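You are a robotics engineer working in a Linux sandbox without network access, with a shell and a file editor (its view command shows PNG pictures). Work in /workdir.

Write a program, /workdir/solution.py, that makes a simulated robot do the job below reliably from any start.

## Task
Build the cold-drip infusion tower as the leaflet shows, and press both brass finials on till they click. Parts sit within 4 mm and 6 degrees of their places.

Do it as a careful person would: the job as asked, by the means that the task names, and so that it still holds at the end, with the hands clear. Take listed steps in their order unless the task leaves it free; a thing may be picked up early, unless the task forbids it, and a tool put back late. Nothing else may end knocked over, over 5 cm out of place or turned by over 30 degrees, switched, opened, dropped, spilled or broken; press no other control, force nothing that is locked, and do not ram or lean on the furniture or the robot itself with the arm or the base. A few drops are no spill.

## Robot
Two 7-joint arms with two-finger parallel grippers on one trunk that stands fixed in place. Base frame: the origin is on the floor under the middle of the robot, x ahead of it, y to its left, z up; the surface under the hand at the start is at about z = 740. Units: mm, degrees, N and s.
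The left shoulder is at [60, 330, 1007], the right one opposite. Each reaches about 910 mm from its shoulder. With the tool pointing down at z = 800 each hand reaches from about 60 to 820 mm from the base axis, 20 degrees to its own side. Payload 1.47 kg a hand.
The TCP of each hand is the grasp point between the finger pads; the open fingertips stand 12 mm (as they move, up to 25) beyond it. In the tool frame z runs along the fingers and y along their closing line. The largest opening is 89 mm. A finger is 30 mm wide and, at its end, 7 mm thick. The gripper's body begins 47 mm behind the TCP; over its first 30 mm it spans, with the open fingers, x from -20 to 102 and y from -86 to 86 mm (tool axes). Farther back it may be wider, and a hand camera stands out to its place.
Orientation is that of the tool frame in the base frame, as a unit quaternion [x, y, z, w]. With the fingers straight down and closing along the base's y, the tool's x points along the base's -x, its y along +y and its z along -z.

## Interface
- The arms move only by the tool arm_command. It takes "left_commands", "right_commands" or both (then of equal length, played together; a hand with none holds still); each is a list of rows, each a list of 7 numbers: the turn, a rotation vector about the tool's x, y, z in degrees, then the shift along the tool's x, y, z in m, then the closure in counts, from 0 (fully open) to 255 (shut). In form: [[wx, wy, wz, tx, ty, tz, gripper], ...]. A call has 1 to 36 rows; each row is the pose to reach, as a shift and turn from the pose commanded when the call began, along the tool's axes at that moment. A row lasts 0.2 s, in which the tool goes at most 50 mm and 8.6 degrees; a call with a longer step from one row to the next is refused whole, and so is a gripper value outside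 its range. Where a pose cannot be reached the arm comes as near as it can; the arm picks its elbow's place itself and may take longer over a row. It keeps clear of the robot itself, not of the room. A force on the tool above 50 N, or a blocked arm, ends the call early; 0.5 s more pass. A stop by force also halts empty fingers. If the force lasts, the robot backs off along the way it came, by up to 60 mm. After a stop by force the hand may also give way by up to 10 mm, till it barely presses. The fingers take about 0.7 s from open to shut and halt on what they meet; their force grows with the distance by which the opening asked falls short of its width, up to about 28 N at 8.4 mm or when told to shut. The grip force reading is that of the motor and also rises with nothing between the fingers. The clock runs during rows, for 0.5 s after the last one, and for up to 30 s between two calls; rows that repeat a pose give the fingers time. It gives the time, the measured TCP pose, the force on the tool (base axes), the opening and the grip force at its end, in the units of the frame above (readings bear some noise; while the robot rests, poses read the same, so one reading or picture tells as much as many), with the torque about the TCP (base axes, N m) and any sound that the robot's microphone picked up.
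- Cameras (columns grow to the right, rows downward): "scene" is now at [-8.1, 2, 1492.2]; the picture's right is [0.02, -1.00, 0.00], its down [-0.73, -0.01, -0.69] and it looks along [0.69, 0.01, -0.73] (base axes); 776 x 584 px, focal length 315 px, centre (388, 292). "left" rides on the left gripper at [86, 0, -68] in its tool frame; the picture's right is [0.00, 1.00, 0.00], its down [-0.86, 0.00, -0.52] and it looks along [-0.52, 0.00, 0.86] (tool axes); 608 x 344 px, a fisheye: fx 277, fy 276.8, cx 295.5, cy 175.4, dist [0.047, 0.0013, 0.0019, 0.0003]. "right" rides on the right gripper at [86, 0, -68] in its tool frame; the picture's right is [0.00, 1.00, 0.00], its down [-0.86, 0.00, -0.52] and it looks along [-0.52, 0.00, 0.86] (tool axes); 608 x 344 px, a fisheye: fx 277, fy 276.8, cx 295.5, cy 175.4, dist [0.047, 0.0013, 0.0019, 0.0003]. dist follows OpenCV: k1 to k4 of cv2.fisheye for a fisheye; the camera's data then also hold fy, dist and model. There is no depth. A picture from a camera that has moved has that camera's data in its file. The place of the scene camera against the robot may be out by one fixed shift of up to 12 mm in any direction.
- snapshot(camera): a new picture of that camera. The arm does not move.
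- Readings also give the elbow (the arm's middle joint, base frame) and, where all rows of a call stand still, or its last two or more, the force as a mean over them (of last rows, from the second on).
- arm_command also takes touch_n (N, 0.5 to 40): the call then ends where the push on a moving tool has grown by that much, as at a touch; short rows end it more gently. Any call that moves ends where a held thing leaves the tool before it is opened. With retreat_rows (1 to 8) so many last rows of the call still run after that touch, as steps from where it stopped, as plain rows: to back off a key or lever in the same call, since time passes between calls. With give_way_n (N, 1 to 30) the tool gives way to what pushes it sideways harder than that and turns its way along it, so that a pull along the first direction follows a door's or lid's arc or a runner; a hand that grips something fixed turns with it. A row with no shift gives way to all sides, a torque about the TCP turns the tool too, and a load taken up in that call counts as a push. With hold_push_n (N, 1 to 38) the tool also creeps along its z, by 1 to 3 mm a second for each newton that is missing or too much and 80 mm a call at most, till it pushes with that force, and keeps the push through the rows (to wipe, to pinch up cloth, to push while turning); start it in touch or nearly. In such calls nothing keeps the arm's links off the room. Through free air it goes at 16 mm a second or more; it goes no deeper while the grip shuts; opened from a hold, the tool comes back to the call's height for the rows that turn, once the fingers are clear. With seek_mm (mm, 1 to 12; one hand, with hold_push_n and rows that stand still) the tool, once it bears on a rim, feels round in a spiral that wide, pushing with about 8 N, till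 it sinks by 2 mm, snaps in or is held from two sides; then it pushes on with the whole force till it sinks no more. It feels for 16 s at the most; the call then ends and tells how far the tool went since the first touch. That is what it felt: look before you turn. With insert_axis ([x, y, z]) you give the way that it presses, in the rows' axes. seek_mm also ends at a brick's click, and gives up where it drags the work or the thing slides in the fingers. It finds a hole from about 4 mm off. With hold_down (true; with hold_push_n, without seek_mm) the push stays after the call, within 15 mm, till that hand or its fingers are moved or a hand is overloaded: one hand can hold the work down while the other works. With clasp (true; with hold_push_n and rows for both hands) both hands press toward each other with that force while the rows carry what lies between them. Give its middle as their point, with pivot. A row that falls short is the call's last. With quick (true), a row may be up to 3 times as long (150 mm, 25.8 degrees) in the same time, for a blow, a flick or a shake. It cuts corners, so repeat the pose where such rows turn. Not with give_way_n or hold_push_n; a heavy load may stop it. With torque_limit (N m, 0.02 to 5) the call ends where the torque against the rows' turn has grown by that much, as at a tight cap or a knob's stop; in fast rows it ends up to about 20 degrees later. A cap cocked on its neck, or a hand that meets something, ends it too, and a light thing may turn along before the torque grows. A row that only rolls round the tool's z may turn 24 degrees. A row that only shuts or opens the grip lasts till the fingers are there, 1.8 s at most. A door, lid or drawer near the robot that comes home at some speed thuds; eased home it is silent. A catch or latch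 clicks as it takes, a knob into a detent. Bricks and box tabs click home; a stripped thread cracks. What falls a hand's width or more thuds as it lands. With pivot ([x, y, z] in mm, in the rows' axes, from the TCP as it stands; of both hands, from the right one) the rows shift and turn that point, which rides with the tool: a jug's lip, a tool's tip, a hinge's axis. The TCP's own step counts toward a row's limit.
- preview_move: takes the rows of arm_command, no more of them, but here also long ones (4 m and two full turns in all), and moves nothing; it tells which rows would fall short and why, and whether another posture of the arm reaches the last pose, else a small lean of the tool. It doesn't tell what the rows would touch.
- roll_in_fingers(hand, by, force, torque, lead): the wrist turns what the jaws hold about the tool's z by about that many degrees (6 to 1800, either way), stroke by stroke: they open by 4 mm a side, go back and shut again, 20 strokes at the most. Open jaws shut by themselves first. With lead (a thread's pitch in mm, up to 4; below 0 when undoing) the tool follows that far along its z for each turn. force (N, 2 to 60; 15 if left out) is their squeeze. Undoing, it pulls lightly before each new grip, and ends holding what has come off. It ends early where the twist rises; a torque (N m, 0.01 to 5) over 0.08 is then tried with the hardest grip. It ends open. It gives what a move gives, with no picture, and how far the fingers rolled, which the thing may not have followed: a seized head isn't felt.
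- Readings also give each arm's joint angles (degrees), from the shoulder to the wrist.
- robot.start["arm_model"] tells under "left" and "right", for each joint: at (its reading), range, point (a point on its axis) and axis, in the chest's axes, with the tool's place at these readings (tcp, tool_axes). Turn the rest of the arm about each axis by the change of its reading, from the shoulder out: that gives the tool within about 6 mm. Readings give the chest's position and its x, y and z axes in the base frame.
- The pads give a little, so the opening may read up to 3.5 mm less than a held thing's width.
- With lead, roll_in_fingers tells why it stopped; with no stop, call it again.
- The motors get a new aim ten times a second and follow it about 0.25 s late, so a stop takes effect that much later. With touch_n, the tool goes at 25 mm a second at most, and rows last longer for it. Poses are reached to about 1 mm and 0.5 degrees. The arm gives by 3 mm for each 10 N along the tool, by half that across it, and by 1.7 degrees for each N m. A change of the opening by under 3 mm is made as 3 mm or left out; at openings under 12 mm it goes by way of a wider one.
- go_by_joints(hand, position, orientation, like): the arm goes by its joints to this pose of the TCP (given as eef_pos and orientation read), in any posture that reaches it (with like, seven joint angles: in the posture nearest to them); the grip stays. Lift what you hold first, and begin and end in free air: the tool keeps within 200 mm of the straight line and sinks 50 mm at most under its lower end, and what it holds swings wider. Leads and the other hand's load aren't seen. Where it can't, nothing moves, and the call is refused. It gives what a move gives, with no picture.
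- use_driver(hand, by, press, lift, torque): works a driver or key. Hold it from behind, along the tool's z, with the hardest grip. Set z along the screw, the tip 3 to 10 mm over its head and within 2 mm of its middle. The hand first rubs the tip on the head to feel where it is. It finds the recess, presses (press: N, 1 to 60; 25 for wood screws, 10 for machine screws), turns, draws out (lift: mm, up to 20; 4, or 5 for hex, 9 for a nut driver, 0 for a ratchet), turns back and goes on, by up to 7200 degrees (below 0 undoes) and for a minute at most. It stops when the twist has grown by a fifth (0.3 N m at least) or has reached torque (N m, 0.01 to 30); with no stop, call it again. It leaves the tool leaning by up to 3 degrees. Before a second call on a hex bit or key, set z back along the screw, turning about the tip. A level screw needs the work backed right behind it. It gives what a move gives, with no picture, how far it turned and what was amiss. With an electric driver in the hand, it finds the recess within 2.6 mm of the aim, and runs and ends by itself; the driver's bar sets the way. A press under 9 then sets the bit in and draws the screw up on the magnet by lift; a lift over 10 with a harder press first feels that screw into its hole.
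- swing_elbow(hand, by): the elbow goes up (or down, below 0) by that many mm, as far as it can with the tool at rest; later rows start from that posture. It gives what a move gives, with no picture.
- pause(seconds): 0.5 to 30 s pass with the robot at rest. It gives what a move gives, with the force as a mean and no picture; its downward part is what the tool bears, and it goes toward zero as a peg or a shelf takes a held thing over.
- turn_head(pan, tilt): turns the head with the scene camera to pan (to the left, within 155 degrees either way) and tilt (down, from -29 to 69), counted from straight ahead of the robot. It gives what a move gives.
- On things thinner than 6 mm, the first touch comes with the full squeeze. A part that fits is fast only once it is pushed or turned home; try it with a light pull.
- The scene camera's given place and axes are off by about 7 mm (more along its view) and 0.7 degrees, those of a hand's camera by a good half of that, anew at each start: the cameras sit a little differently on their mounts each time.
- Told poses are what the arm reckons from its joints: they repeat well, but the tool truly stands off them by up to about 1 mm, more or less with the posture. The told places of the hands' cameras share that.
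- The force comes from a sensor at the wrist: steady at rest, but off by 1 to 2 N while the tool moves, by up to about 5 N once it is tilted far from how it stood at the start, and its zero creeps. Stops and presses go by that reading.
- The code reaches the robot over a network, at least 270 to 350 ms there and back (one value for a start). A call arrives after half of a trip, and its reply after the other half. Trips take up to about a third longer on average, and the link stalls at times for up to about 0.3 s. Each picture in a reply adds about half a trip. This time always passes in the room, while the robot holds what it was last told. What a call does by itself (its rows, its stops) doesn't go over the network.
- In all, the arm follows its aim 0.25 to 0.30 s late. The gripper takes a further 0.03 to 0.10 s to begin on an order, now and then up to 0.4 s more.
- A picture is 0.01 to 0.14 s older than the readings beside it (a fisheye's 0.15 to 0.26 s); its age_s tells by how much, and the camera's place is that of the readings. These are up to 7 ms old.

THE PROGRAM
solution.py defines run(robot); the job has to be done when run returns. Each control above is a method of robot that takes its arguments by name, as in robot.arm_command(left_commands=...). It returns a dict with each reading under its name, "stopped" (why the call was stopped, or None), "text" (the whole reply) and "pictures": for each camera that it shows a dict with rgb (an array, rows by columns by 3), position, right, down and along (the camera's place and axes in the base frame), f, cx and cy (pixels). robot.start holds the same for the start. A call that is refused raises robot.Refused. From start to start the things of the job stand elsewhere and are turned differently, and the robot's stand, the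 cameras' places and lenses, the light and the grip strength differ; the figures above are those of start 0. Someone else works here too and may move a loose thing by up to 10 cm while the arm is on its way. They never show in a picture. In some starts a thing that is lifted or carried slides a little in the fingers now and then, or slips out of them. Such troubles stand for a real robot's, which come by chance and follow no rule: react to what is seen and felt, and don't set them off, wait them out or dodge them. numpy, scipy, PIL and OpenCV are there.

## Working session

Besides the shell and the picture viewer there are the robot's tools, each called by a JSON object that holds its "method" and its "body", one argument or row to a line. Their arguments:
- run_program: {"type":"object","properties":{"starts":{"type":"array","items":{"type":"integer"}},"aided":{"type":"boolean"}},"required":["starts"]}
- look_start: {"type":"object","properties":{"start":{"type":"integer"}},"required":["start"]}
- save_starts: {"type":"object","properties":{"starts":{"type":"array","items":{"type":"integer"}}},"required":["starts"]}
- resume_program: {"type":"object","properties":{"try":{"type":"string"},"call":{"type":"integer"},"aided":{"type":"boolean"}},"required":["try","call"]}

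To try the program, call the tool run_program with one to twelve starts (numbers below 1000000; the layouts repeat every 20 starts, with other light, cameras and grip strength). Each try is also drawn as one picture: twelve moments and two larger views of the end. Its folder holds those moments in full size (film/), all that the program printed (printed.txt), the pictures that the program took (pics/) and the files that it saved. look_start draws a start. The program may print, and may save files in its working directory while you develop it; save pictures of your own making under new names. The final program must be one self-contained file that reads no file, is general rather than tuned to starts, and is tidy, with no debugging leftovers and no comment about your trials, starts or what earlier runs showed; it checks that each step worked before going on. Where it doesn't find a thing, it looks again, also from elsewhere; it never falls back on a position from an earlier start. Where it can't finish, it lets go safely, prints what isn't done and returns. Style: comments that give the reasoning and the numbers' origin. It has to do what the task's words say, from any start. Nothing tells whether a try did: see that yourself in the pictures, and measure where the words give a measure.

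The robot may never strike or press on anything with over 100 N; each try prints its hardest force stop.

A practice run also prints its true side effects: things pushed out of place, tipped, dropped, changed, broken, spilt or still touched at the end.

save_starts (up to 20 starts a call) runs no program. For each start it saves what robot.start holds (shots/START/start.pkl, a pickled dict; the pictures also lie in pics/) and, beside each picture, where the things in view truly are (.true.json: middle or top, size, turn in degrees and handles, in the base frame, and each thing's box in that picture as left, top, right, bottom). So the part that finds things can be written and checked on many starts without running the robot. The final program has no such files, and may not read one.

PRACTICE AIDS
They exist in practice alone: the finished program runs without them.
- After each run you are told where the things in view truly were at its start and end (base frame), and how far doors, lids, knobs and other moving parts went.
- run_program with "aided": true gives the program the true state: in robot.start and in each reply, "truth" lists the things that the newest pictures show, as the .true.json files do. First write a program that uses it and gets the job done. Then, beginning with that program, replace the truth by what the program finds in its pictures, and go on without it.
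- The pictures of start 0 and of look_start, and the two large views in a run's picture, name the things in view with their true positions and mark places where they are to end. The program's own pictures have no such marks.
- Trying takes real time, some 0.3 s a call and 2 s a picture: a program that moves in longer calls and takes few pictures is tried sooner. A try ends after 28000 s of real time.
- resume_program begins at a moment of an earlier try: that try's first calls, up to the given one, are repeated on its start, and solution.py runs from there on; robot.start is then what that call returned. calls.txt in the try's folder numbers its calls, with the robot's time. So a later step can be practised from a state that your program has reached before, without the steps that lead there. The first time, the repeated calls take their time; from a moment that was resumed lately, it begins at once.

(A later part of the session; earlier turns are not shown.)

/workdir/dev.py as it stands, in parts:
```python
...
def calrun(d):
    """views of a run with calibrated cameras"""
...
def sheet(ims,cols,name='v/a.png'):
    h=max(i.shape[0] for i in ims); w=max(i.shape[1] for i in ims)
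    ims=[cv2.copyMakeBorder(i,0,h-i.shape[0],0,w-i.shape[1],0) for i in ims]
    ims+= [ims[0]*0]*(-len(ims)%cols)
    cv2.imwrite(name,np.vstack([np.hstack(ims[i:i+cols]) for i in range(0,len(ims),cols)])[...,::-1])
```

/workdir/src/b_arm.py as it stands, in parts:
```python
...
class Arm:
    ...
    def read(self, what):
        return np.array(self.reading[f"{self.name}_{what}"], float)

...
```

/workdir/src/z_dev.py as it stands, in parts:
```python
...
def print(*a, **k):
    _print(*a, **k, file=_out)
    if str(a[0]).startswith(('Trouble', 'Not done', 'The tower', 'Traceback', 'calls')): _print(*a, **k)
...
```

```bash
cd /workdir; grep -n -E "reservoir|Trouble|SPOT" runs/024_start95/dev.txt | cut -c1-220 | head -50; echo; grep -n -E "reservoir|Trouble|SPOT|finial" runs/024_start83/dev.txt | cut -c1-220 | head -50
```

```text
13:  survey drip reservoir [0.09, 0.09, 0.08] [] err[-1.6 22.4 15.8] lean 0.2/77
180:PICK drip reservoir right 47.0 [45  0] [-24.  15.  10. 114.  -3.  52. -58.] call 252
182:SPOT inf inf [[  0.    0.    1. ]
184:Trouble: no grasp brings the drip reservoir to its place.
198:  survey drip reservoir [0.09, 0.07, 0.06] [] err[-0.  21.3 15.7] lean 0.0/77
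199:PICK drip reservoir right 46.0 [315   0] [-24.  15.  10. 113.  -3.  52.  33.] call 289
201:SPOT inf inf [[  0.    0.    1. ]
203:Trouble: no grasp brings the drip reservoir to its place.
216:  survey drip reservoir [0.07, 0.04, 0.04] [] err[-0.9 21.  15.8] lean 0.2/77
217:Trouble: no drip reservoir is to be seen.
230:  survey drip reservoir [0.11, 0.07, 0.06] [] err[-0.4 21.3 15.7] lean 0.3/77
231:PICK drip reservoir right 49.0 [45  0] [-24.  15.  10. 113.  -3.  52. -58.] call 353
233:SPOT 430.3455814477216 337.6642556605923 [[  0.8   0.6  -0.1]
235:PICK drip reservoir right 318.0 [ 0. 95.] [-31.  41.  10.  79. -10.  67. -19.] call 356
237:SPOT inf inf [[  0.    0.    1. ]
239:Trouble: no grasp brings the drip reservoir to its place.
253:  survey drip reservoir [0.09, 0.05, 0.05] [] err[ 0.8 21.9 15.8] lean 0.1/77
254:PICK drip reservoir right 48.0 [30  0] [-24.  15.  10. 113.  -3.  52. -42.] call 391
256:SPOT inf inf [[  0.    0.    1. ]
258:Trouble: no grasp brings the drip reservoir to its place.
271:  survey drip reservoir [0.09, 0.06, 0.06] [] err[ 0.2 22.9 15.8] lean 0.0/77
272:PICK drip reservoir right 48.0 [300   0] [-24.  15.  10. 113.  -3.  52.  48.] call 425
274:PICK drip reservoir right 194.0 [ 2. 65.] [-38.  15.  10. 125.  -0.  36. 150.] call 428
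276:PICK drip reservoir right 93.0 [14. 15.] [-27.  51.  10.  57. -13.  89. -17.] call 431
278:SPOT inf inf [[  0.    0.    1. ]
280:Trouble: no grasp brings the drip reservoir to its place.
281:Not done: drip reservoir, wooden lid.

9:  survey finial [0.55, 0.41, 0.4] [True] err[ 0.1 -0.1  0.3] lean 88.8/89
10:  survey finial [0.38, 0.38, 0.33] [True] err[-0.4  1.   0.3] lean 89.7/89
13:  survey drip reservoir [0.25, 0.11, 0.09] [True] err[-0.3  0.4  0.7] lean 0.4/0
27:SPOT inf inf [[  0.    0.    1. ]
138:PICK finial left 131.0 [ 0. 90.] [  24.    2.   10.  140.    1.   39. -133.] call 184
150:   set finial 0.64 [-0.1  0.3  0.  -0.5 -1.2 -1.1] err[-0.1 -0.  -0.6] lean 0.3/0
155:   finial 0.57 err[0.1 0.  0.1] lean 0.0/0
161:SPOT inf inf [[  0.    0.    1. ]
163:Trouble: no grasp brings the finial to its place.
173:   set finial 0.6 [ 1.8 -0.9  0.2  0.5  1.1 -1.1] err[ 0.3 -0.6  0.4] lean 2.1/0
175:  survey finial [0.19, 0.19, 0.18] [] err[-0.5  0.7  0.2] lean 89.5/89
176:  survey drip reservoir [0.21, 0.05, 0.04] [True] err[-0.3  0.7  0.8] lean 0.2/0
177:PICK finial left 109.0 [-0. 90.] [ 41.  20.  10. 116.  -4.  44. -47.] call 246
190:   set finial 0.73 [-1.5 -1.  -0.   0.1  0.9 -1.5] err[-0.1  0.2 -1. ] lean 1.8/0
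194:   finial 0.58 err[0.3 0.6 0.4] lean 0.0/0
200:PICK drip reservoir right 164.0 [15 30] [ 11.  55.  10.  61. -14.  35.   9.] call 278
203:SPOT inf inf [[  0.    0.    1. ]
205:Trouble: no grasp brings the drip reservoir to its place.
215:   set finial 0.59 [ 0.3 -0.5  0.   0.5  0.4 -0.9] err[ 0.3 -1.   0.6] lean 0.6/0
216:   set finial 0.52 [-0.5 -0.5  0.1 -0.1  0.1 -1. ] err[-0.2  0.1  0.5] lean 0.7/0
218:  survey drip reservoir [0.25, 0.06, 0.04] [True] err[-0.5  0.4  0.7] lean 0.4/0
219:PICK drip reservoir right 169.0 [45 42] [  6.  53.  10.  70.  34.  27. -62.] call 315
222:PICK drip reservoir right 170.0 [45 42] [  6.  53.  10.  69.  35.  27. -62.] call 321
225:PICK drip reservoir right 170.0 [45 42] [  6.  53.  10.  69.  35.  27. -63.] call 327
237:   set drip reservoir 0.66 [-0.1  0.4 -0.2 -1.7 -0.3  1.6] err[ 0.8 -0.3  2.1] lean 0.4/0
247:   on drip reservoir 0.6 err[ 0.7 -1.   0.4] lean 0.3/0
```

```bash
cd /workdir && grep -n -A60 "PICK steel filter" runs/024_start90/dev.txt | cut -c1-200 | head -120
```

```text
115:PICK steel filter right 103.0 [0 0] [-12.   7.  10. 120.  -2.  53.  -1.] call 159
116-   look 0.86 moved [0.6 0.7 0. ] False err[ 0.4 -0.5  0. ] lean 0.5/0
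117-   near 0.78 moved [-0.1  0.3  0. ] err[ 0.2 -0.3  0. ] lean 0.4/0 False
118-   grip 13.6 [ 0.3  0.  -0.3 -0.   0.5 -0.3]
119-   held 0.81 [ 0.3 -0.2  0.   0.9  0.6 -1.2] before err[ 0.3 -0.4  0.3] lean 0.4/1 after err[ 1.1 -0.7  1.5] lean 0.8/1
120-PLACE 131.0 300 [ 33.   1.  10. 103.  -0.  76.   8.] call 168
121-    route right 2 short [0.0, 0.0] ends [25.  21.1] tried 7
122-Trouble: the steel filter has slipped out of the fingers.
123-  base [np.float64(0.5491502525272396), np.float64(0.49476027277574425)] err[ 0.5 -0.7 -0. ] lean 0.0/0 dyaw -0.4
124-   base 0.69 err[-0.1 -0.8 -0. ] lean 0.0/0 dyaw -0.3
125-   set long post 0.71 [ 0.1  0.1 -0.   0.   0.3  0.3] err[-0.6 -0.9  0.8] lean 0.1/0
126-   set long post 0.7 [-0.1  0.2 -0.  -0.1 -0.5  0.9] err[-0.6 -0.4  1.4] lean 0.3/0
127-   set ring shelf 0.63 [-0.4 -0.1  0.4 -0.2 -0.2  0.5] err[ 0.  -0.6  0.5] lean 0.4/0 dyaw 0.3
128-   set infusion chamber 0.53 [ 0.2 -0.4 -0.   0.2  0.8  0.8] err[-0.6 -0.8  0.8] lean 0.5/0
129-  survey ring shelf [0.78, 0.09, 0.08] [True] err[-0.4  0.5 -0. ] lean 0.0/0 dyaw -0.0
130-  survey short post [0.49, 0.49, 0.09] [True] err[-0.2 -0.4  0.5] lean 0.3/0
131-  survey short post [0.49, 0.09, 0.08] [True] err[ 0.4 -0.5  0.5] lean 0.1/0
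132-  survey wooden lid [0.49, 0.24, 0.17] [True] err[ 0.  -0.7  0.7] lean 0.2/0
133-  survey finial [0.53, 0.51, 0.48] [True] err[-0.2 -0.8  0. ] lean 88.7/89
134-  survey finial [0.48, 0.31, 0.3] [True] err[-0.4  0.  -0.1] lean 88.8/89
135-  survey steel filter [0.22, 0.19, 0.07] [] err[-0.1 -1.4 -0.1] lean 100.7/101
136-  survey drip reservoir [0.31, 0.04, 0.04] [True] err[ 0.6 -0.9 -0.2] lean 0.1/0
137-SPOT inf 302.7791454537638 [[   0.    0.    1.]
138- [ 560. -360.  740.]]
139:PICK steel filter right 283.0 [ 0. 80.] [-16.  33.  10.  96.  15.  61.  57.] call 201
140-   look 0.7 moved [-0.6  1.2  0.1] False err[-0.7 -0.2  0. ] lean 101.0/101
141-   near 0.77 moved [ 0.9 -1.2  0.4] err[ 0.2 -1.4  0.4] lean 100.9/101 False
142-   grip 0.0 [-0.2 -0.3 -0.1 -1.4  0.6 -2.7]
143-Trouble: the fingers did not close on the steel filter.
144-  base [np.float64(0.5443773930256923), np.float64(0.4688750991443534)] err[ 0.2 -0.7 -0. ] lean 0.0/0 dyaw -0.4
145-   base 0.67 err[-0.2 -0.7 -0. ] lean 0.0/0 dyaw -0.2
146-   set long post 0.73 [-0.1  0.   0.   0.5 -0.2  0.5] err[-0.5 -0.4  1. ] lean 0.1/0
147-   set long post 0.71 [ 0.1  0.1 -0.   0.3 -0.3  1. ] err[-0.5 -0.   1.5] lean 0.1/0
148-   set ring shelf 0.67 [-0.3 -0.   0.3  0.1  0.   0.5] err[-0.  -0.   0.5] lean 0.3/0 dyaw 0.3
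149-   set infusion chamber 0.56 [-0.1 -0.1  0.2 -0.4  0.1  0.7] err[-0.2 -0.6  0.7] lean 0.1/0
150-  survey ring shelf [0.77, 0.09, 0.09] [True] err[-0.4  0.7 -0. ] lean 0.0/0 dyaw 0.0
151-  survey short post [0.53, 0.52, 0.08] [True] err[ 0.2 -0.1  0.5] lean 0.0/0
152-  survey short post [0.52, 0.08, 0.07] [True] err[-0.4 -0.1  0.5] lean 0.1/0
153-  survey wooden lid [0.5, 0.23, 0.18] [True] err[-0.2 -0.3  0.7] lean 0.2/0
154-  survey finial [0.5, 0.49, 0.49] [True] err[-0.1 -0.1  0.1] lean 88.8/89
155-  survey finial [0.49, 0.32, 0.32] [True] err[-0.   0.1  0.1] lean 88.8/89
156-  survey steel filter [0.26, 0.22, 0.13] [] err[ 0.1 -1.2  0.2] lean 101.2/101
157-  survey drip reservoir [0.32, 0.03, 0.03] [True] err[ 0.6 -1.  -0.3] lean 0.1/0
158-SPOT inf inf [[  0.    0.    1. ]
159- [438.7  16.4 846. ]]
160-PICK drip reservoir right 32.0 [15  0] [-2. 32. 10. 87. -6. 61. -5.] call 240
161-   look 0.56 moved [0.7 0.4 0. ] False err[ 1.4 -0.6 -0.2] lean 0.7/0
162-   near 0.53 moved [-0.4 -0.   0. ] err[ 1.  -0.6 -0.2] lean 0.9/0 False
163-   grip 52.0 [-0.5  0.2  0.1 -0.8 -0.3  0.2]
164-   held 0.57 [ 0.6  0.6 -0.   0.3  0.6 -0.7] before err[0.4 0.2 0.2] lean 1.0/0 after err[1.1 0.  1. ] lean 0.2/0
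165-PLACE 16.0 45 [ 53.  22.  10. 106.  -5.  53.   5.] call 248
166-    route right 2 short [0.0, 0.1] ends [25. 25.] tried 69
167-   held 0.52 [-0.4  0.4  0.  -1.4 -0.3  0. ] before err[1.4 2.1 1.7] lean 0.2/1 after err[0.7 1.1 1.7] lean 0.6/1
168-   over (0, 0) [-1.6 -0.6 -1.1] 
169-   down 1.3 True [ 0.   0.4 -0.3] 51.5 []
170-   put [-0.7 -0.1  0. ] err[ 0.3 -0.1 -0.2] lean 0.6/0
171-SPOT inf 859.4732429323901 [[  -0.2    1.    -0.2]
172- [ 427.4 -341.7  762.5]]
173:PICK steel filter right 95.0 [ -0. 105.] [ -5.  25.  10. 108. -11.  47.  94.] call 256
174-    route right 2 short [0.0, 0.0] ends [25. 25.] tried 17
175-   look 0.57 moved [ 0.3  1.  -0.7] False err[ 0.4 -0.2 -0.6] lean 101.8/101
176-   near 0.71 moved [ 0.2  1.1 -0. ] err[ 0.6  0.9 -0.6] lean 102.6/101 False
177-   grip 14.1 [-0.   0.8 -0.2 -0.3  0.2  0.2]
178-   held 0.78 [ 0.1  1.1 -0.1  0.2 -0.4  0. ] before err[ 0.1  0.9 -0. ] lean 102.6/101 after err[ 0.5  0.9 -0.7] lean 101.5/101
179-PLACE 36.0 0 [  -5.   -4.   10.  150.   10.   34. -103.] call 265
180-    route right 2 short [0.0, 0.0] ends [25. 25.] tried 7
181-   held 0.79 [ 0.   0.1 -0.  -0.4  0.4 -0.7] before err[-0.2 -1.1 -0.6] lean 100.0/99 after err[ 0.2 -1.5 -0. ] lean 99.9/99
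182-   over (0, 0) [-0.1  0.4 -1. ] 
183-   down -1.7 True [ 0.2 -0.1  0.5] 14.1 []
184-   put [ 3.6  0.5 -0.4] err[-0.4 -0.5 -0.4] lean 101.8/101
185-SPOT inf 287.97869030381247 [[   0.    0.    1.]
186- [ 660. -260.  740.]]
187:PICK steel filter right 268.0 [ 0. 85.] [ 13.  -4.  10. 147. -24.  43. -61.] call 274
188-   look 0.67 moved [ 0.5 -0.7 -0.2] False err[ 0.1 -1.3 -0.6] lean 102.5/101
189-   near 0.74 moved [-0.  -1.3  0.9] err[ 0.1 -2.5  0.3] lean 102.0/101 False
190-   grip 0.0 [-0.4 -0.5 -0.1  1.3  3.2 -4.2]
191-Trouble: the fingers did not close on the steel filter.
192-  base [np.float64(0.5120058256917168), np.float64(0.49513929275498453)] err[ 0.1 -0.8 -0. ] lean 0.0/0 dyaw -0.5
193-   base 0.71 err[-0.4 -0.8 -0. ] lean 0.0/0 dyaw -0.3
194-   set long post 0.64 [ 0.   0.  -0.   0.   0.4  0.8] err[-1.  -1.   1.3] lean 0.0/0
195-   set long post 0.67 [-0.   0.2  0.  -0.2 -0.8  1.2] err[-0.5 -0.4  1.7] lean 0.2/0
196-   set ring shelf 0.64 [-0.3 -0.1  0.2  0.1 -0.2  0.6] err[-0.1 -0.4  0.6] lean 0.3/0 dyaw 0.4
197-   set infusion chamber 0.53 [ 0.  -0.  -0.2 -0.5  0.5  0.9] err[-0.6 -1.   0.9] lean 0.0/0
198-  survey ring shelf [0.8, 0.09, 0.09] [True] err[-0.5  0.8 -0. ] lean 0.0/0 dyaw 0.1
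199-  survey short post [0.53, 0.49, 0.08] [True] err[-0.6 -0.4  0.5] lean 0.1/0
200-  survey short post [0.49, 0.08, 0.07] [True] err[-0.2 -0.7  0.5] lean 0.2/0
201-  survey wooden lid [0.51, 0.2, 0.17] [True] err[ 0.1 -0.6  0.7] lean 0.2/0
202-  survey finial [0.52, 0.51, 0.5] [True] err[-0.2 -0.1  0.1] lean 88.8/89
203-  survey finial [0.51, 0.5, 0.38] [True] err[-0.4 -0.7  0.1] lean 88.9/89
204-  survey steel filter [0.32, 0.26, 0.05] [True] err[-1.5 -0.7  1.3] lean 100.5/100
205-  survey drip reservoir [0.24, 0.14, 0.04] [True] err[-0.7  0.2 -0.3] lean 0.1/0
206-SPOT inf 213.67650958736596 [[  0.   0.   1.]
207- [580. -20. 740.]]
208:PICK steel filter right 194.0 [ 0. 90.] [  8.  -6.  10. 151. -16.  34. -93.] call 313
209-   look 0.66 moved [ 2.  -0.9 -0.7] False err[ 0.5 -1.6  0.5] lean 102.0/100
210-   near 0.76 moved [ 0.5 -0.7  0.3] err[ 1.  -2.3  0.9] lean 102.2/100 False
211-   grip 13.6 [ 0.2  0.5 -0.   0.6  0.1 -0.4]
212-   held 0.83 [ 0.   1.2  0.1  0.  -0.3 -0.4] before err[ 0.9 -3.   0.2] lean 102.2/100 after err[ 0.6 -3.2 -0.3] lean 101.0/100
213-PLACE 42.0 105 [  -6.   54.   10.   86.   73.   94. -138.] call 321
214-    route right 2 short [0.0, 0.0] ends [25. 25.] tried 25
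215-   held 0.76 [-0.  -1.3  0.   1.1 -0.2  0.7] before err[-0.2  0.1 -3. ] lean 0.0/0 after err[-0.3 -0.2 -1.8] lean 1.3/0
216-   over (0, 0) [-0.1 -0.2 -0.6] 
217-   down -1.9 True [ 0.6  0.5 -0.1] 13.6 []
218-   put [0.8 0.4 0. ] err[-0.2 -0.6  0. ] lean 0.2/0
219:PICK steel filter left 110.0 [330   0] [27. 34. 10. 81. -6. 65.  7.] call 329
220-   look 0.88 moved [-0.4  0.1  0. ] False err[-0.6 -0.5  0. ] lean 0.1/0
221-   near 0.8 moved [-0.3  0.3  0. ] err[-0.9 -0.3  0. ] lean 0.4/0 False
222-   grip 13.6 [-0.2 -0.5 -0.1  0.1  0.6  0.2]
223-   held 0.73 [ 0.6 -0.1 -0.   0.4 -0.7 -0.9] before err[-1.8 -0.6  0.3] lean 0.5/1 after err[-1.   0.2  1.2] lean 0.4/1
224-PLACE 124.0 270 [ 30.  -3.  10. 107.   1.  76.  15.] call 338
225-    route left 2 short [0.0, 0.0] ends [25.  20.1] tried 13
226-   held 0.75 [-0.1 -0.   0.   0.8  0.2 -0.1] before err[-0.9  1.2  0.6] lean 0.3/0 after err[-0.3  0.6  0.7] lean 0.2/0
227-   base 0.64 err[ 0.6 -1.  -0. ] lean 0.0/0 dyaw -0.7
228-   on infusion chamber 0.74 err[-0.2 -0.9  0.9] lean 0.4/0
229-   over (0, 0) [-0.6 -1.2  1. ] 
230-   down 0.9 True [0.2 0.4 0.6] 13.6 []
231-   set steel filter 0.61 [-0.  -0.3 -0.   0.  -0.9  0.5] err[0.  0.2 0.5] lean 0.3/0
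232-PICK short post left 36.0 [300   0] [  4.  15.  10. 113.  -3.  53. -45.] call 346
233-   look 0.64 moved [-0.1  1.5  0. ] False err[-0.2  0.8  0.5] lean 0.6/0
234-   near 0.6 moved [-0.2  1.1  0. ] err[-0.4  2.   0.5] lean 1.7/0 False
```

View /workdir/runs/024_start95/film.png

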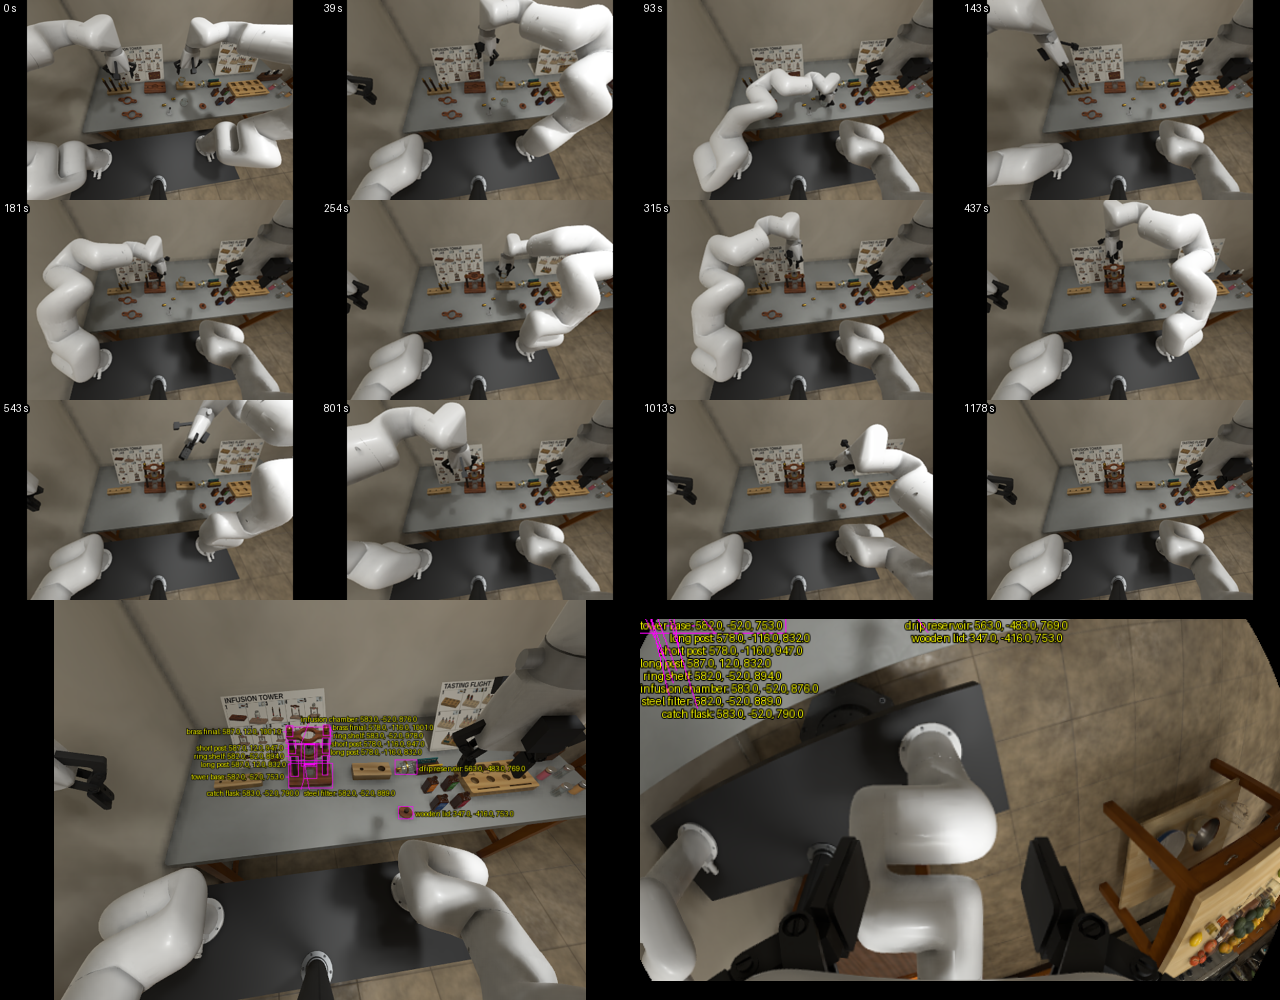

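```bash
cd /workdir && cat src/d_view.py src/e_find.py
```

```text
# ------------------------------------------------------------------ pictures

class Camera:
    """What is learnt about one hand camera: how it truly sits, and its colour cast."""

    def __init__(self):
        self.correction = np.eye(4)
        self.cast = np.zeros(2)


class View:
    """One picture of a hand camera, with the hand's pose and opening at the time."""

    def __init__(self, picture, camera, tool, width):
        self.picture, self.camera, self.tool = picture, camera, tool
        self.told = shift(picture["position"])
        self.told[:3, :3] = Rotation.from_matrix(
            np.column_stack([picture["right"], picture["down"], picture["along"]])).as_matrix()
        self.rgb = cv2.GaussianBlur(picture["rgb"].astype(np.float32), (0, 0), 0.7)
        # Blind are the black corners outside the lens's circle, and the hand's own fingers.
        rows, columns = np.indices(self.rgb.shape[:2])
        self.clear = (np.hypot(columns - picture["cx"], rows - picture["cy"]) < 1.14 * picture["f"]).astype(np.uint8)
        tip, half = fingertip(width), width / 2
        for side in (1, -1):
            for box in ([(-15, 15), (0, 7.5), (0, 44)], [(-15, 15), (0, 14), (7, 44)],
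                        [(-15, 15), (2, 25), (36, 75)], [(-15, 15), (10, 43), (50, 85)]):
                corners = np.array([(x, side * (half + y), tip - z) for x, y, z in itertools.product(*box)])
                outline = cv2.convexHull(self.project(apply(tool, corners)).round().astype(np.int32))
                cv2.fillConvexPoly(self.clear, outline, 0)
        self.clear = cv2.erode(self.clear, np.ones((7, 7)), borderValue=0)

    @property
    def pose(self):
        return self.told @ self.camera.correction

    @property
    def eye(self):
        return self.pose[:3, 3]

    def project(self, points):
        """Pixel of each point, by OpenCV's fisheye model."""
        pose, lens = self.pose, self.picture
        x, y, z = np.moveaxis((points - pose[:3, 3]) @ pose[:3, :3], -1, 0)
        out = np.hypot(x, y) + 1e-9
        off = np.minimum(np.arctan2(out, z), 1.5)
        scale = off * np.polyval([*lens["dist"][::-1], 1], off * off) / out
        return np.stack([lens["cx"] + lens["f"] * x * scale, lens["cy"] + lens["fy"] * y * scale], -1)

    @staticmethod
    def sample(image, pixels):
        """An image's values at an array of pixels; 0 outside."""
        # OpenCV takes neither empty nor very long rows, so they are laid out 256 to a row.
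        count = pixels.size // 2
        rows = np.zeros((count // 256 + 1, 256, 2), np.float32)
        rows.reshape(-1, 2)[:count] = pixels.reshape(-1, 2)
        values = cv2.remap(image, rows, None, cv2.INTER_LINEAR).reshape(-1, *image.shape[2:])
        return values[:count].reshape(pixels.shape[:-1] + image.shape[2:])

    def sees(self, points, things):
        """Which points are in the picture and hidden by none of these things."""
        seen = self.sample(self.clear, self.project(points)) > 0
        for thing in things:
            start = apply(inverse(thing.pose), points)
            way = unit(apply(inverse(thing.pose), self.eye) - start)
            # Only the stretch of each line of sight that passes the thing is tried.
            along = np.sum((thing.shape.centre - start) * way, axis=1)
            size = thing.shape.size
            near = seen & (along > -size) & (norm(start + along[:, None] * way - thing.shape.centre) < size)
            steps = np.maximum(along[near, None] - size, 1) + np.arange(0, 2 * size, 2.5)
            seen[near] = ~thing.shape.hides(start[near, None] + steps[..., None] * way[near, None]).any(1)
        return seen

    def model_edges(self, thing, others):
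        """The thing's edges that this picture should show, in the thing's own frame."""
        eye = apply(inverse(thing.pose), self.eye)[0]
        spacing = 3 * norm(eye - thing.shape.centre) / self.picture["f"]  # three pixels
        edges = [edge for piece in thing.shape.pieces for edge in piece.edges(eye, spacing)]
        points, tangents = map(np.vstack, zip(*edges))
        seen = self.sees(apply(thing.pose, points), [thing, *others])
        return points[seen], tangents[seen]

    def find_edges(self, points, tangents, reach):
        """Looks across each model edge for the picture's edge, within about `reach` pixels.

        Returns the normals, the offsets along them, and weights from 0 to 1.
        """
        pixels = self.project(points)
        along = unit(self.project(points + tangents) - pixels)
        normals = along[:, ::-1] * [1, -1]
        steps = np.arange(-np.ceil(2.5 * reach + 1.5), 2.5 * reach + 2.5, 0.5)
        across = pixels[:, None] + steps[:, None] * normals[:, None]
        before, on, after = (self.sample(self.rgb, across + k * along[:, None]) for k in (-1, 0, 1))
        colour = (before + on + after) / 3
        # Contrast counts against the brightness there, so that shade makes no difference.
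        level = colour.mean((1, 2))[:, None] + 25
        change = norm(colour[:, 2:] - colour[:, :-2]) / level
        lengthwise = norm(after - before)[:, 2:-2] / 2 / level
        left, middle, right = change[:, :-2], change[:, 1:-1], change[:, 2:]
        offsets = steps[2:-2] + 0.25 * (right - left) / np.maximum(2 * middle - left - right, 1e-6)
        strength = np.clip((middle - 1.5 * lengthwise - 0.02) / 0.08, 0, 1) * (middle >= left) * (middle > right)
        weights = strength * np.exp(-0.5 * (offsets / reach) ** 2)
        best = np.arange(len(points)), weights.argmax(1)
        return normals, offsets[best] * (weights[best] > 0), weights[best]

    def evidence(self, thing, reach):
        """How many of a thing's edge points the picture shows, beyond the 0.3 that chance can give."""
        points, tangents = self.model_edges(thing, [])
        if not len(points):
            return 0.0
        points = apply(thing.pose, points)
        weights = self.find_edges(points, tangents @ thing.pose[:3, :3].T, reach)[2]
        # Edges that fall together count once.
        pixels = self.project(points)
        return np.sum((weights - 0.3) / cKDTree(pixels).query_ball_point(pixels, 2.2, return_length=True))

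    def rates(self, points, normals, frame):
        """Pixels that edges move along their normals as the points turn and shift in a frame."""
        pixels = self.project(points)
        push = np.column_stack([np.sum((self.project(points + axis / 10) - pixels) * normals, 1) * 10
                                for axis in frame[:3, :3].T])
        return np.hstack([np.cross(apply(inverse(frame), points), push) * np.pi / 180, push])


def twist(values):
    """The pose for three turns (degrees) and three shifts."""
    return shift(values[3:]) @ turn(values[:3])


def fit(thing, views, spread, others=(), frame=None, reach=5.0, calibrate=False):
    """Moves a thing till its edges lie on those in the pictures; returns the share that do.

    `spread` is how far it may be off to begin with: three turns and three shifts in
    `frame`, by default level axes at its centre. With `calibrate` the views' camera is
    corrected as well; the task puts its error at some 4 mm and 0.4 degrees.
    """
    frame = shift(thing.centre) if frame is None else frame
    local = inverse(frame) @ thing.pose
    camera = views[0].camera
    firmness = 1 / np.maximum([*spread, *([0.4] * 3 + [4] * 3 if calibrate else [])], 1e-3) ** 2
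    values = np.zeros(len(firmness))
    if calibrate:
        values[6:] = np.concatenate(difference(np.eye(4), camera.correction))
    schedule = [*np.geomspace(reach, 1, 7), 1, 1]
    for count, width in enumerate(schedule):
        if count % 3 == 0:
            edges = [view.model_edges(thing, others) for view in views]
        normal, pull, found = np.diag(firmness), -firmness * values, []
        for view, (points, tangents) in zip(views, edges):
            if not len(points):
                continue
            points = apply(thing.pose, points)
            normals, offsets, weights = view.find_edges(points, tangents @ thing.pose[:3, :3].T, width)
            rates = view.rates(points, normals, shift(frame[:3, :3] @ values[3:6]) @ frame)
            if calibrate:
                rates = np.hstack([rates, -view.rates(points, normals, view.pose)])
            normal += rates.T * weights @ rates
            pull += rates.T * weights @ offsets
            found.append(weights)
        if not found:
            return 0.0
        values += np.linalg.solve(normal, pull)
        thing.pose = frame @ twist(values[:6]) @ local
        if calibrate:
            camera.correction = twist(values[6:])
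    return np.concatenate(found).mean()


# ------------------------------------------------------------------ finding things

# Which of the maps in `material_maps` shows each material. The reservoir's valve, in its shade, shows in none.
CHANNEL = {"red": 0, "brass": 1, "dark": 2, "black": 2, "glass": 3, "steel": 3}
CELL = 4.0  # mm between the places tried
LAYER = 6.0  # mm between the heights sampled
# Where parts can be: all that the two hands reach in front of the robot.
AREA = np.array([[200.0, -640], [940, 600]])


def ramp(values, low, high):
    return np.clip((values - low) / (high - low), 0, 1)


def tints(rgb):
    """Logarithms of red over green and green over blue, which shade hardly changes."""
    return -np.diff(np.log(rgb + 6), axis=-1)


def learn_cast(views):
    """The table is grey and fills most of the work area, so its median tint is the cast."""
    grid = np.mgrid[420:740:10, -350:350:10, TABLE:TABLE + 1].reshape(3, -1).T
    colours = [view.sample(view.rgb, view.project(grid))[view.sees(grid, [])] for view in views]
    views[0].camera.cast = np.median(tints(np.vstack(colours)), axis=0)


def material_maps(view):
    """How much each pixel looks like red wood, brass, something dark, and glass or steel."""
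    warm, yellow = np.moveaxis(tints(view.rgb) - view.camera.cast, -1, 0)
    grey = 1 - ramp(np.hypot(warm, yellow), 0.08, 0.2)
    light = np.log(view.rgb.mean(2) + 6)
    light -= np.median(light[(grey > 0.5) & (view.clear > 0)])
    dark = ramp(-light, 0.45, 1.1)
    # Glass and steel are as grey as the table, but for their fine lines.
    lines = abs(cv2.GaussianBlur(light, (0, 0), 0.8) - cv2.GaussianBlur(light, (0, 0), 2.5))
    # Paper has such lines too, but is warmer; near coloured things the lines are theirs.
    plain = cv2.erode(grey * (1 - dark), np.ones((7, 7))) * ramp(-cv2.GaussianBlur(warm, (0, 0), 3), -0.035, -0.01)
    marks = cv2.GaussianBlur(ramp(lines, 0.008, 0.03) * plain, (0, 0), 1.5)
    return np.dstack([ramp(warm - 0.75 * yellow, 0.02, 0.1), ramp(yellow - warm, 0.03, 0.38), dark, marks]).astype(np.float32)


class Volume:
    """The materials that several pictures show, averaged at each point over an area."""

    def __init__(self, views, area=AREA):
        self.views, self.layers = views, {}
        self.maps = [material_maps(view) for view in views]
        self.grid = np.moveaxis(np.mgrid[area[0, 0]:area[1, 0]:CELL, area[0, 1]:area[1, 1]:CELL, 0:1], 0, -1)[:, :, 0]

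    def layer(self, z):
        if z not in self.layers:
            points, total, count = self.grid + z * Z, 0, 0.02
            for view, maps in zip(self.views, self.maps):
                pixels = view.project(points)
                # Nearer pictures show more, and count for more.
                weight = view.sample(view.clear, pixels) * (400 / norm(points - view.eye)) ** 2
                total, count = total + view.sample(maps, pixels) * weight[..., None], count + weight
            self.layers[z] = (total / count[..., None]).astype(np.float32)
        return self.layers[z]

    def match(self, shape, pose):
        """For each place: how much more of its materials lies within the shape than round it."""
        reach = CELL * np.ceil(shape.size / CELL + 5)
        cells = np.moveaxis(np.mgrid[-reach:reach + 1:CELL, -reach:reach + 1:CELL, 0:1], 0, -1)[:, :, 0]
        heights = np.arange(TABLE + LAYER / 2, apply(pose, shape.skin)[:, 2].max(), LAYER)
        local = apply(inverse(pose), cells + heights[:, None, None, None] * Z)
        scores = []
        pieces = [piece for piece in shape.pieces if piece.material not in ("glass", "valve")] or shape.pieces
        for channel in {CHANNEL[piece.material] for piece in pieces}:
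            depth = np.max([p.depth(local) for p in pieces if CHANNEL[p.material] == channel], axis=0)
            # Lines spread beyond the body that draws them.
            within = ramp(depth + (7 if channel == CHANNEL["glass"] else 0), -2, 1)
            if shape.racked and pose[2, 2] > 0.99 and pose[2, 3] == TABLE + shape.racked:
                within[heights < TABLE + 36] = 0  # hidden in its holder
            near, far = (ndimage.maximum_filter(within, (1, size, size)) for size in (3, 7))
            kernels = within / within.sum() - (far - near) / (far - near).sum()
            scores.append(sum(cv2.filter2D(self.layer(z)[..., channel], -1, kernel, borderType=cv2.BORDER_CONSTANT)
                              for z, kernel in zip(heights, kernels) if kernel.any()))
        return np.prod(np.maximum(scores, 0), axis=0) ** (1 / len(scores))

    def clearness(self, thing):
        """1, or less where the thing's glass should be but the pictures show wood or black."""
        glass = thing.skin[thing.shape.materials == "glass"]
        if not len(glass):
            return 1.0
        murk = [view.sample(maps, view.project(glass))[view.sees(glass, [])][:, [0, 2]].max(1)
                for view, maps in zip(self.views, self.maps)]
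        return (1 - np.concatenate([*murk, [0]]).mean()) ** 2

    def candidates(self, shape, others, count, astray):
        """The best matches clear of other things, as (score, thing); some share a place."""
        peaks = []
        for pose in shape.resting_poses(astray):
            score = self.match(shape, pose)
            tops = np.argwhere((score == ndimage.maximum_filter(score, 7)) & (score > 0.05))
            tops = sorted(map(tuple, tops), key=lambda cell: -score[cell])[:count]
            peaks += [(score[cell], Thing(shape, shift(self.grid[cell]) @ pose, astray)) for cell in tops]
        chosen = []
        # Most things stand as they were laid out, so the many ways to lie must not crowd those out.
        for upright, quota in ((True, count // 2), (False, count)):
            for score, thing in sorted(peaks, key=lambda peak: -peak[0]):
                if len(chosen) == quota:
                    break
                rivals = [other for _, other in chosen if norm(thing.centre - other.centre) < 30]
                fresh = len(rivals) < 4 and all(angle(thing.pose[:3, 2], other.pose[:3, 2]) > 19 for other in rivals)
                if fresh and (thing.lean < 20 or not upright) and not any(map(thing.overlaps, others)):
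                    chosen.append((score, thing))
        return chosen


def resting_spread(thing):
    """How a thing at rest may be off from a rough pose: turns about x, y, z and shifts."""
    if thing.astray:
        return [8, 8, 10, 8, 8, 6]
    if thing.shape.flat:
        return [0, 0, 8, 8, 8, 0]
    return [0.3, 0.3, 0, 8, 8, 0] if thing.lean < 20 else [1, 1, 15, 8, 8, 0.3]


def search(shape, volume, others, count=16, astray=False):
    """Things of this shape that the pictures may show, as (belief, thing), best first."""
    found = []
    for colour, thing in volume.candidates(shape, others, count, astray):
        views = [view for view in volume.views if view.sees(thing.skin[::20], []).mean() > 0.5]
        views = sorted(views, key=lambda view: norm(view.eye - thing.centre))[:6]
        if views:
            # The ends of a long flat part may be far out, since colour tells its heading poorly.
            for reach in (10, 4) if shape.flat else (4,):
                edges = fit(thing, views, resting_spread(thing), others, reach=reach)
            thing.note = (colour, edges)  # dev
            # A finial is mostly found lying, and all else standing.
            likelihood = 0.65 if astray else 1 if (thing.lean > 20) == (shape is FINIAL) else 0.8
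            found.append((np.sqrt(colour) * edges * volume.clearness(thing) * likelihood, thing))
    return sorted(found, key=lambda pair: -pair[0])


CHANCE = 0.2  # the share of its edges that a part may seem to show where it is not


def plain(thing):
    """The share of its edges that a part shows at the least from close by; glass shows fewer."""
    return 0.33 if thing.shape.glassy else 0.45


def locate(part, view, others):
    """Measures a loose part from close by, and looks round for it if it is not there.

    Returns the share of its edges that were found.
    """
    def measured(thing):
        return fit(thing, [view], resting_spread(thing), others, reach=6), thing

    share, best = measured(Thing(part.shape, part.pose, part.astray))
    volume = Volume([view], part.centre[:2] + [[-150], [150]])  # things get moved by up to 100 mm
    for astray in (False, True):
        # Where the part shows plainly, only a better pose at that same place can replace it.
        rivals = [measured(thing) for _, thing in search(part.shape, volume, others, 8, astray)
                  if share < plain(part) or thing.overlaps(best)]
        share, best = max([(share, best), *((value - 0.08, thing) for value, thing in rivals)], key=lambda pair: pair[0])
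        if share > plain(part) + 0.1:
            break
    share, best = measured(best)
    part.pose, part.astray = best.pose, best.astray
    return share


def find_slide(part, view, pads, pulled, play, bumped):
    """Measures a held part, which can slide along the pads by `play` and swing between them.

    `pads` is the tool's frame, moved to where the part was gripped. One picture tells little
    along its sight, so only the ways that a part can go are tried: down, or along `pulled`,
    which in the tool's frame was down when it was lifted; once `bumped`, up and round too.
    """
    spread = np.array([0.5, 1.5, 1 if part.shape.flat else 0.3, 0.6, 0.5, 0.6])
    down = unit(-pads[2, :3] * [1, 0, 1])
    slides = [far * down for far in np.arange(-8 * bumped, play, 2)]
    slides += [far * pulled for far in np.arange(2, play, 2) if angle(pulled, down) > 20]
    rivals = [(Thing(part.shape, pads @ shift(slide) @ turn(swing * Y) @ inverse(pads) @ part.pose), slide, swing)
              for swing in (range(-24, 25, 6) if bumped else [0]) for slide in slides]
    if part.shape.glassy and angle(view.eye - part.centre, part.pose[:3, 2]) < 12:
        rivals = []  # seen from its open end, a glass shows only what its wall bends towards the eye
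    share = fit(part, [view], spread, frame=pads, reach=3)
    # Mostly it has not moved, so a rival has to win by more than the count's own scatter.
    best = view.evidence(part, 1) + 0.8 * np.sqrt(len(view.model_edges(part, [])[0]))
    for rival, slide, swing in sorted(rivals, key=lambda rival: -view.evidence(rival[0], 2))[:4]:
        value = fit(rival, [view], spread * [1, 1 + bumped, 1, 1.5, 1, 1.5], frame=pads @ shift(slide), reach=3)
        evidence = view.evidence(rival, 1) - 0.2 * (norm(slide) + abs(swing) / 3)
        if evidence > best:
            best, share, part.pose = evidence, value, rival.pose
    return share


def stereo(a, b):
    """Points on whatever stands on the table, from two pictures taken side by side."""
    across = unit(b.eye - a.eye)
    ahead = unit(a.pose[:3, 2] - across * (a.pose[:3, 2] @ across))
    # Both are redrawn so that a point shows in the same row: columns are angles along the baseline.
    step, disparities = 1 / a.picture["f"], 112
    pitch, sweep = np.mgrid[-1.1:1.1:step, -1.12 - disparities * step:1.12:step]
    rays = (np.sin(sweep)[..., None] * across + np.cos(sweep)[..., None]
            * (np.cos(pitch)[..., None] * ahead + np.sin(pitch)[..., None] * np.cross(ahead, across)))
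    images, clear = [], []
    for view in (a, b):
        pixels = view.project(view.eye + rays)
        images.append(view.sample(np.log(view.rgb + 20), pixels))
        clear.append(view.sample(view.clear, pixels) > 0)
    matcher = cv2.StereoSGBM_create(0, disparities, 5, 600, 2400, 1, 63, 20, 40, 1)
    disparity = matcher.compute(*(np.clip((image - 3) * 97, 0, 255).astype(np.uint8) for image in images)) / 16
    # Only sharp edges across the baseline are trusted: bare surfaces and shadows mislead.
    slopes = [[norm(cv2.Sobel(image, cv2.CV_32F, *way, scale=1 / 8)) for way in ((1, 0), (0, 1))] for image in images]
    sharp = [in_row > np.maximum(0.07, 0.4 * in_column) for in_row, in_column in slopes]
    rows, columns = np.nonzero(clear[0] & sharp[0] & (disparity > 15))
    shifts = disparity[rows, columns]
    good = (clear[1] & sharp[1])[rows, (columns - shifts).round().astype(int)]
    ranges = norm(b.eye - a.eye) * np.cos(sweep[rows, columns] - shifts * step) / np.sin(shifts * step)
    points = (a.eye + rays[rows, columns] * ranges[:, None])[good]
    return points[(points[:, 2] > TABLE + 14) & (points[:, 2] < TABLE + 290) & (points[:, 0] > AREA[0, 0] + 40)]


def find_clutter(pairs, views, things):
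    """Points that fill all else on the table, from its top down: holders, leaflets, bottles."""
    points = np.vstack([stereo(a, b) for a, b in pairs])
    points = points[thin_out(points, 3)]
    # The parts have shapes of their own, and must not leave a ghost when they are taken.
    points = points[np.all([thing.depth(points) < -14 for thing in things], axis=0)]
    # A mismatch hangs in the air: from other sides, bare table shows in its place.
    seen, busy = 0, 0
    for view in views:
        contrast = cv2.morphologyEx(np.log(view.rgb + 20), cv2.MORPH_GRADIENT, np.ones((5, 5))).max(2)
        visible = view.sees(points, [])
        seen, busy = seen + visible, busy + visible * (view.sample(contrast, view.project(points)) > 0.15)
    points = points[(busy >= 0.85 * seen) & (seen > 2)]
    points = points[cKDTree(points).query_ball_point(points, 15, return_length=True) >= 6]
    columns = points[:, None] - np.outer(range(0, 290, 8), Z)
    # Nothing stands on a part, so a point that hangs over one is a mismatch too.
    columns = columns[np.all([thing.depth(columns.reshape(-1, 3)).reshape(columns.shape[:2]).max(1) < 0
                              for thing in things], axis=0)]
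    columns = columns[columns[..., 2] > TABLE]
    return columns[thin_out(columns, 8)]


def find_wall(views):
    """The y at which the grey table meets the wall on its left; far off if it doesn't."""
    strip = np.moveaxis(np.mgrid[480:800:10, 380:900:2, TABLE:TABLE + 1], 0, -1)[:, :, 0]
    colour = [np.where(view.sample(view.clear, view.project(strip)) > 0,
                       np.sum(tints(view.sample(view.rgb, view.project(strip))) - view.camera.cast, -1), np.nan)
              for view in views]
    colour = np.ma.median(np.ma.masked_invalid(np.vstack(colour)), axis=0).filled(1)
    return strip[0, np.flatnonzero(ndimage.median_filter(colour, 15) < 0.1).max(initial=0), 1]
```

```bash
cd /workdir && grep -A2 "PICK drip" runs/024_start95/dev.txt | cut -c1-200; cat dev.py ck.py; ls runs/024_start95/ | head -40; ls runs/024_start95/pics | wc -l
```

```text
PICK drip reservoir right 47.0 [45  0] [-24.  15.  10. 114.  -3.  52. -58.] call 252
   look 0.47 moved [  33.6 -113.   -15.2] False err[ 32.  -90.6   0.5] lean 77.7/77 (old)
SPOT inf inf [[  0.    0.    1. ]
--
PICK drip reservoir right 46.0 [315   0] [-24.  15.  10. 113.  -3.  52.  33.] call 289
   look 0.59 moved [ -16.1 -115.     4.3] True err[-16.1 -93.8  20. ] lean 113.9/77 (old)
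SPOT inf inf [[  0.    0.    1. ]
--
PICK drip reservoir right 49.0 [45  0] [-24.  15.  10. 113.  -3.  52. -58.] call 353
   look 0.52 moved [  25.1 -126.    -4.9] True err[  24.7 -104.7   10.9] lean 101.0/77 (old)
SPOT 430.3455814477216 337.6642556605923 [[  0.8   0.6  -0.1]
--
PICK drip reservoir right 318.0 [ 0. 95.] [-31.  41.  10.  79. -10.  67. -19.] call 356
   look 0.37 moved [-88.  -63.9  -8.1] False err[ -63.4 -168.6    2.8] lean 91.3/77 (old)
SPOT inf inf [[  0.    0.    1. ]
--
PICK drip reservoir right 48.0 [30  0] [-24.  15.  10. 113.  -3.  52. -42.] call 391
   look 0.66 moved [  10.6 -157.7  -27.2] True err[  11.4 -135.8  -11.4] lean 106.4/77 (old)
SPOT inf inf [[  0.    0.    1. ]
--
PICK drip reservoir right 48.0 [300   0] [-24.  15.  10. 113.  -3.  52.  48.] call 425
   look 0.48 moved [ -24.9 -101.5  -34.2] True err[-24.7 -78.7 -18.4] lean 69.9/77 (old)
PICK drip reservoir right 194.0 [ 2. 65.] [-38.  15.  10. 125.  -0.  36. 150.] call 428
   look 0.63 moved [ 49.9 -20.9  29.9] True err[ 25.2 -99.6  11.5] lean 31.2/77 (old)
PICK drip reservoir right 93.0 [14. 15.] [-27.  51.  10.  57. -13.  89. -17.] call 431
   look 0.35 moved [ 12.8   0.4 -10.5] True err[ 38.  -99.2   1. ] lean 42.6/77 (old)
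SPOT inf inf [[  0.    0.    1. ]
import pickle,sys,time,glob,json,os
exec(''.join(open(f).read() for f in sorted(glob.glob('src/[a-y]_*.py'))))
dev_err=dev_text=dev_tip=dev_checkpoint=lambda *a:''; _DEV={'n':0}
from geo import save,plane
np.set_printoptions(precision=2,suppress=True,linewidth=200)
NAMES={'tower base':BASE,'ring shelf':SHELF,'long post':LONG_POST,'short post':SHORT_POST,'brass finial':FINIAL,'catch flask':FLASK,'infusion chamber':CHAMBER,'drip reservoir':RESERVOIR,'steel filter':FILTER,'wooden lid':LID}
def tthing(t):
    sh=NAMES[t['name']]; R=turn(t['yaw']*Z)
    if t['tilt']>30: R=upright_along(np.array([np.sin(np.radians(t['tilt']))*np.cos(np.radians(t['yaw']-90)),np.sin(np.radians(t['tilt']))*np.sin(np.radians(t['yaw']-90)),np.cos(np.radians(t['tilt']))]))
    T=shift(t['centre'])@R@shift(-sh.centre)
    if t['tilt']<3: T[2,3]=t['foot_top_z'][0]
    return Thing(sh,T)
def truth(s):
    from tools_truth import things
    return [tthing(t) for t in things(s%20) if t['name'] in NAMES]
def loadrun(d,cams=None):
    st,calls=pickle.load(open(d+'/log.pkl','rb')); cams=cams or {h:Camera() for h in SIDE}; last=dict(st); V=[]; files=iter(sorted(glob.glob(d+'/pics/*.png'))[-max(1,sum(n=='snapshot' for n,_,_ in calls)):])
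    for i,(n,kw,o) in enumerate(calls):
        if isinstance(o,str): continue
        if n!='snapshot': last=o; continue
        h=kw['camera']; f=next(files)
        if h=='scene': continue
        p=dict(o['pictures'][h]); p['rgb']=cv2.imread(f)[...,::-1].copy()
        T=shift(last[h+'_eef_pos']); T[:3,:3]=Rotation.from_quat(last[h+'_orientation']).as_matrix()
        v=View(p,cams[h],T,last[h+"_width"]); v.width=last[h+"_width"]; v.hand=h; v.n=i+1; v.truth=o.get('truth'); V.append(v)
    return V,cams
def oldview(f,cam,width=89):
    h,p=list(pickle.load(open(f,'rb'))['pictures'].items())[0]
    C=shift(p['position']); C[:3,:3]=np.column_stack([p['right'],p['down'],p['along']])
    M=shift([86.5,0,-68]); M[:3,:3]=np.column_stack([[0,1,0],[-.8558,0,-.5173],[-.5173,0,.8558]])
    v=View(p,cam,C@inverse(M),width); v.hand=h; return v
def draw(v,things,k=1,crop=None,others=(),gamma=.75):
    im=(255*(v.picture['rgb']/255.)**gamma).astype('u1'); x0=y0=0
    if crop:
        c=v.project(things[0].centre[None])[0]; r=crop if crop>1 else int(things[0].shape.size*290/norm(things[0].centre-v.eye))+6
        x0,y0=int(c[0])-r,int(c[1])-r; im=cv2.warpAffine(im,np.array([[1.,0,-x0],[0,1,-y0]]),(2*r,2*r))
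        if k>20: k=k/(2*r)
    im=cv2.resize(im,None,fx=k,fy=k,interpolation=cv2.INTER_CUBIC)
    if not crop:
        for c in cv2.findContours(v.clear,cv2.RETR_LIST,cv2.CHAIN_APPROX_SIMPLE)[0]: cv2.polylines(im,[(c*k).astype('i4')],True,(0,0,255))
    for t in things:
        p,tn=v.model_edges(t,[o for o in [*things,*others] if o is not t])
        if not len(p): continue
        P=apply(t.pose,p); w=v.find_edges(P,tn@t.pose[:3,:3].T,1)[2]
        for u,ww in zip((v.project(P)-[x0,y0]+.5)*k-.5,w): cv2.circle(im,tuple(int(round(a)) for a in u),1 if k>2.5 else 0,(0,255,0) if ww>.4 else (255,0,255),-1)
    return im
def calrun(d):
    """views of a run with calibrated cameras"""
    V,cams=loadrun(d); f=d+'/cal.pkl'
    if os.path.exists(f):
        for h,(c,k) in pickle.load(open(f,'rb')).items(): cams[h].correction=c; cams[h].cast=k
        return V,cams
    own={h:[v for v in V[:14] if v.hand==h] for h in SIDE}
    for o in own.values(): learn_cast(o)
    base=search(BASE,Volume(V[:14]),[],3)[0][1]
    for o in own.values(): fit(base,o,[0,0,5,10,10,0],reach=6,calibrate=True)
    pickle.dump({h:(c.correction,c.cast) for h,c in cams.items()},open(f,'wb'))
    return V,cams
def vtruth(v,shape=None):
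    return [tthing(t) for t in v.truth if t['name'] in NAMES and shape in (None,NAMES[t['name']])]
def sheet(ims,cols,name='v/a.png'):
    h=max(i.shape[0] for i in ims); w=max(i.shape[1] for i in ims)
    ims=[cv2.copyMakeBorder(i,0,h-i.shape[0],0,w-i.shape[1],0) for i in ims]
    ims+= [ims[0]*0]*(-len(ims)%cols)
    cv2.imwrite(name,np.vstack([np.hstack(ims[i:i+cols]) for i in range(0,len(ims),cols)])[...,::-1])
exec(open('dev.py').read())
class R:
    Refused=Exception
def loadck(d,n):
    st,calls=pickle.load(open(d+'/log.pkl','rb')); r=R(); r.start=st
    class U(pickle.Unpickler):
        def persistent_load(s,k): return r if k=='robot' else globals()[k]
    b,sure=U(open(f'{d}/ck_{n:04d}.pkl','rb')).load()
    last=[o for nm,kw,o in calls[:n] if nm!='snapshot' and not isinstance(o,str)][-1]
    for a in b.arms: a.reading=last
    return b
calls.txt
ck_0000.pkl
ck_0048.pkl
ck_0065.pkl
ck_0082.pkl
ck_0101.pkl
ck_0118.pkl
ck_0136.pkl
ck_0153.pkl
ck_0170.pkl
ck_0189.pkl
ck_0206.pkl
ck_0220.pkl
ck_0239.pkl
ck_0252.pkl
ck_0256.pkl
ck_0292.pkl
ck_0323.pkl
ck_0356.pkl
ck_0359.pkl
ck_0394.pkl
ck_0428.pkl
ck_0431.pkl
ck_0435.pkl
dev.txt
film
film.png
log.pkl
pics
printed.txt
solution.py
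306
```

```bash
cd /workdir && cat > t40.py <<'E'
exec(open('ck.py').read())
d='runs/024_start95'
V,cams=calrun(d)
ims=[]
for v in V:
    if v.n in (255,292,356,359,394,428,431,434) or v.n<30 and v.hand=='right':
        ims.append(v); print(v.n,v.hand,[ (t['centre'],t['yaw'],t['tilt']) for t in v.truth if 'reserv' in t['name']])
sheet([(255*(v.picture['rgb']/255.)**.75).astype('u1') for v in V if v.n in (255,292,359,431)],2)
E
python3 t40.py
```

```text
18 right [([563.0, -483.0, 769.0], -4.0, 77)]
20 right [([563.0, -483.0, 769.0], -4.0, 77)]
22 right [([563.0, -483.0, 769.0], -4.0, 77)]
24 right [([563.0, -483.0, 769.0], -4.0, 77)]
26 right [([563.0, -483.0, 769.0], -4.0, 77)]
28 right [([563.0, -483.0, 769.0], -4.0, 77)]
292 right [([563.0, -483.0, 769.0], -4.0, 77)]
356 right [([563.0, -483.0, 769.0], -4.0, 77)]
359 right [([563.0, -483.0, 769.0], -4.0, 77)]
394 right [([563.0, -483.0, 769.0], -4.0, 77)]
428 right [([563.0, -483.0, 769.0], -4.0, 77)]
431 right [([563.0, -483.0, 769.0], -4.0, 77)]
```

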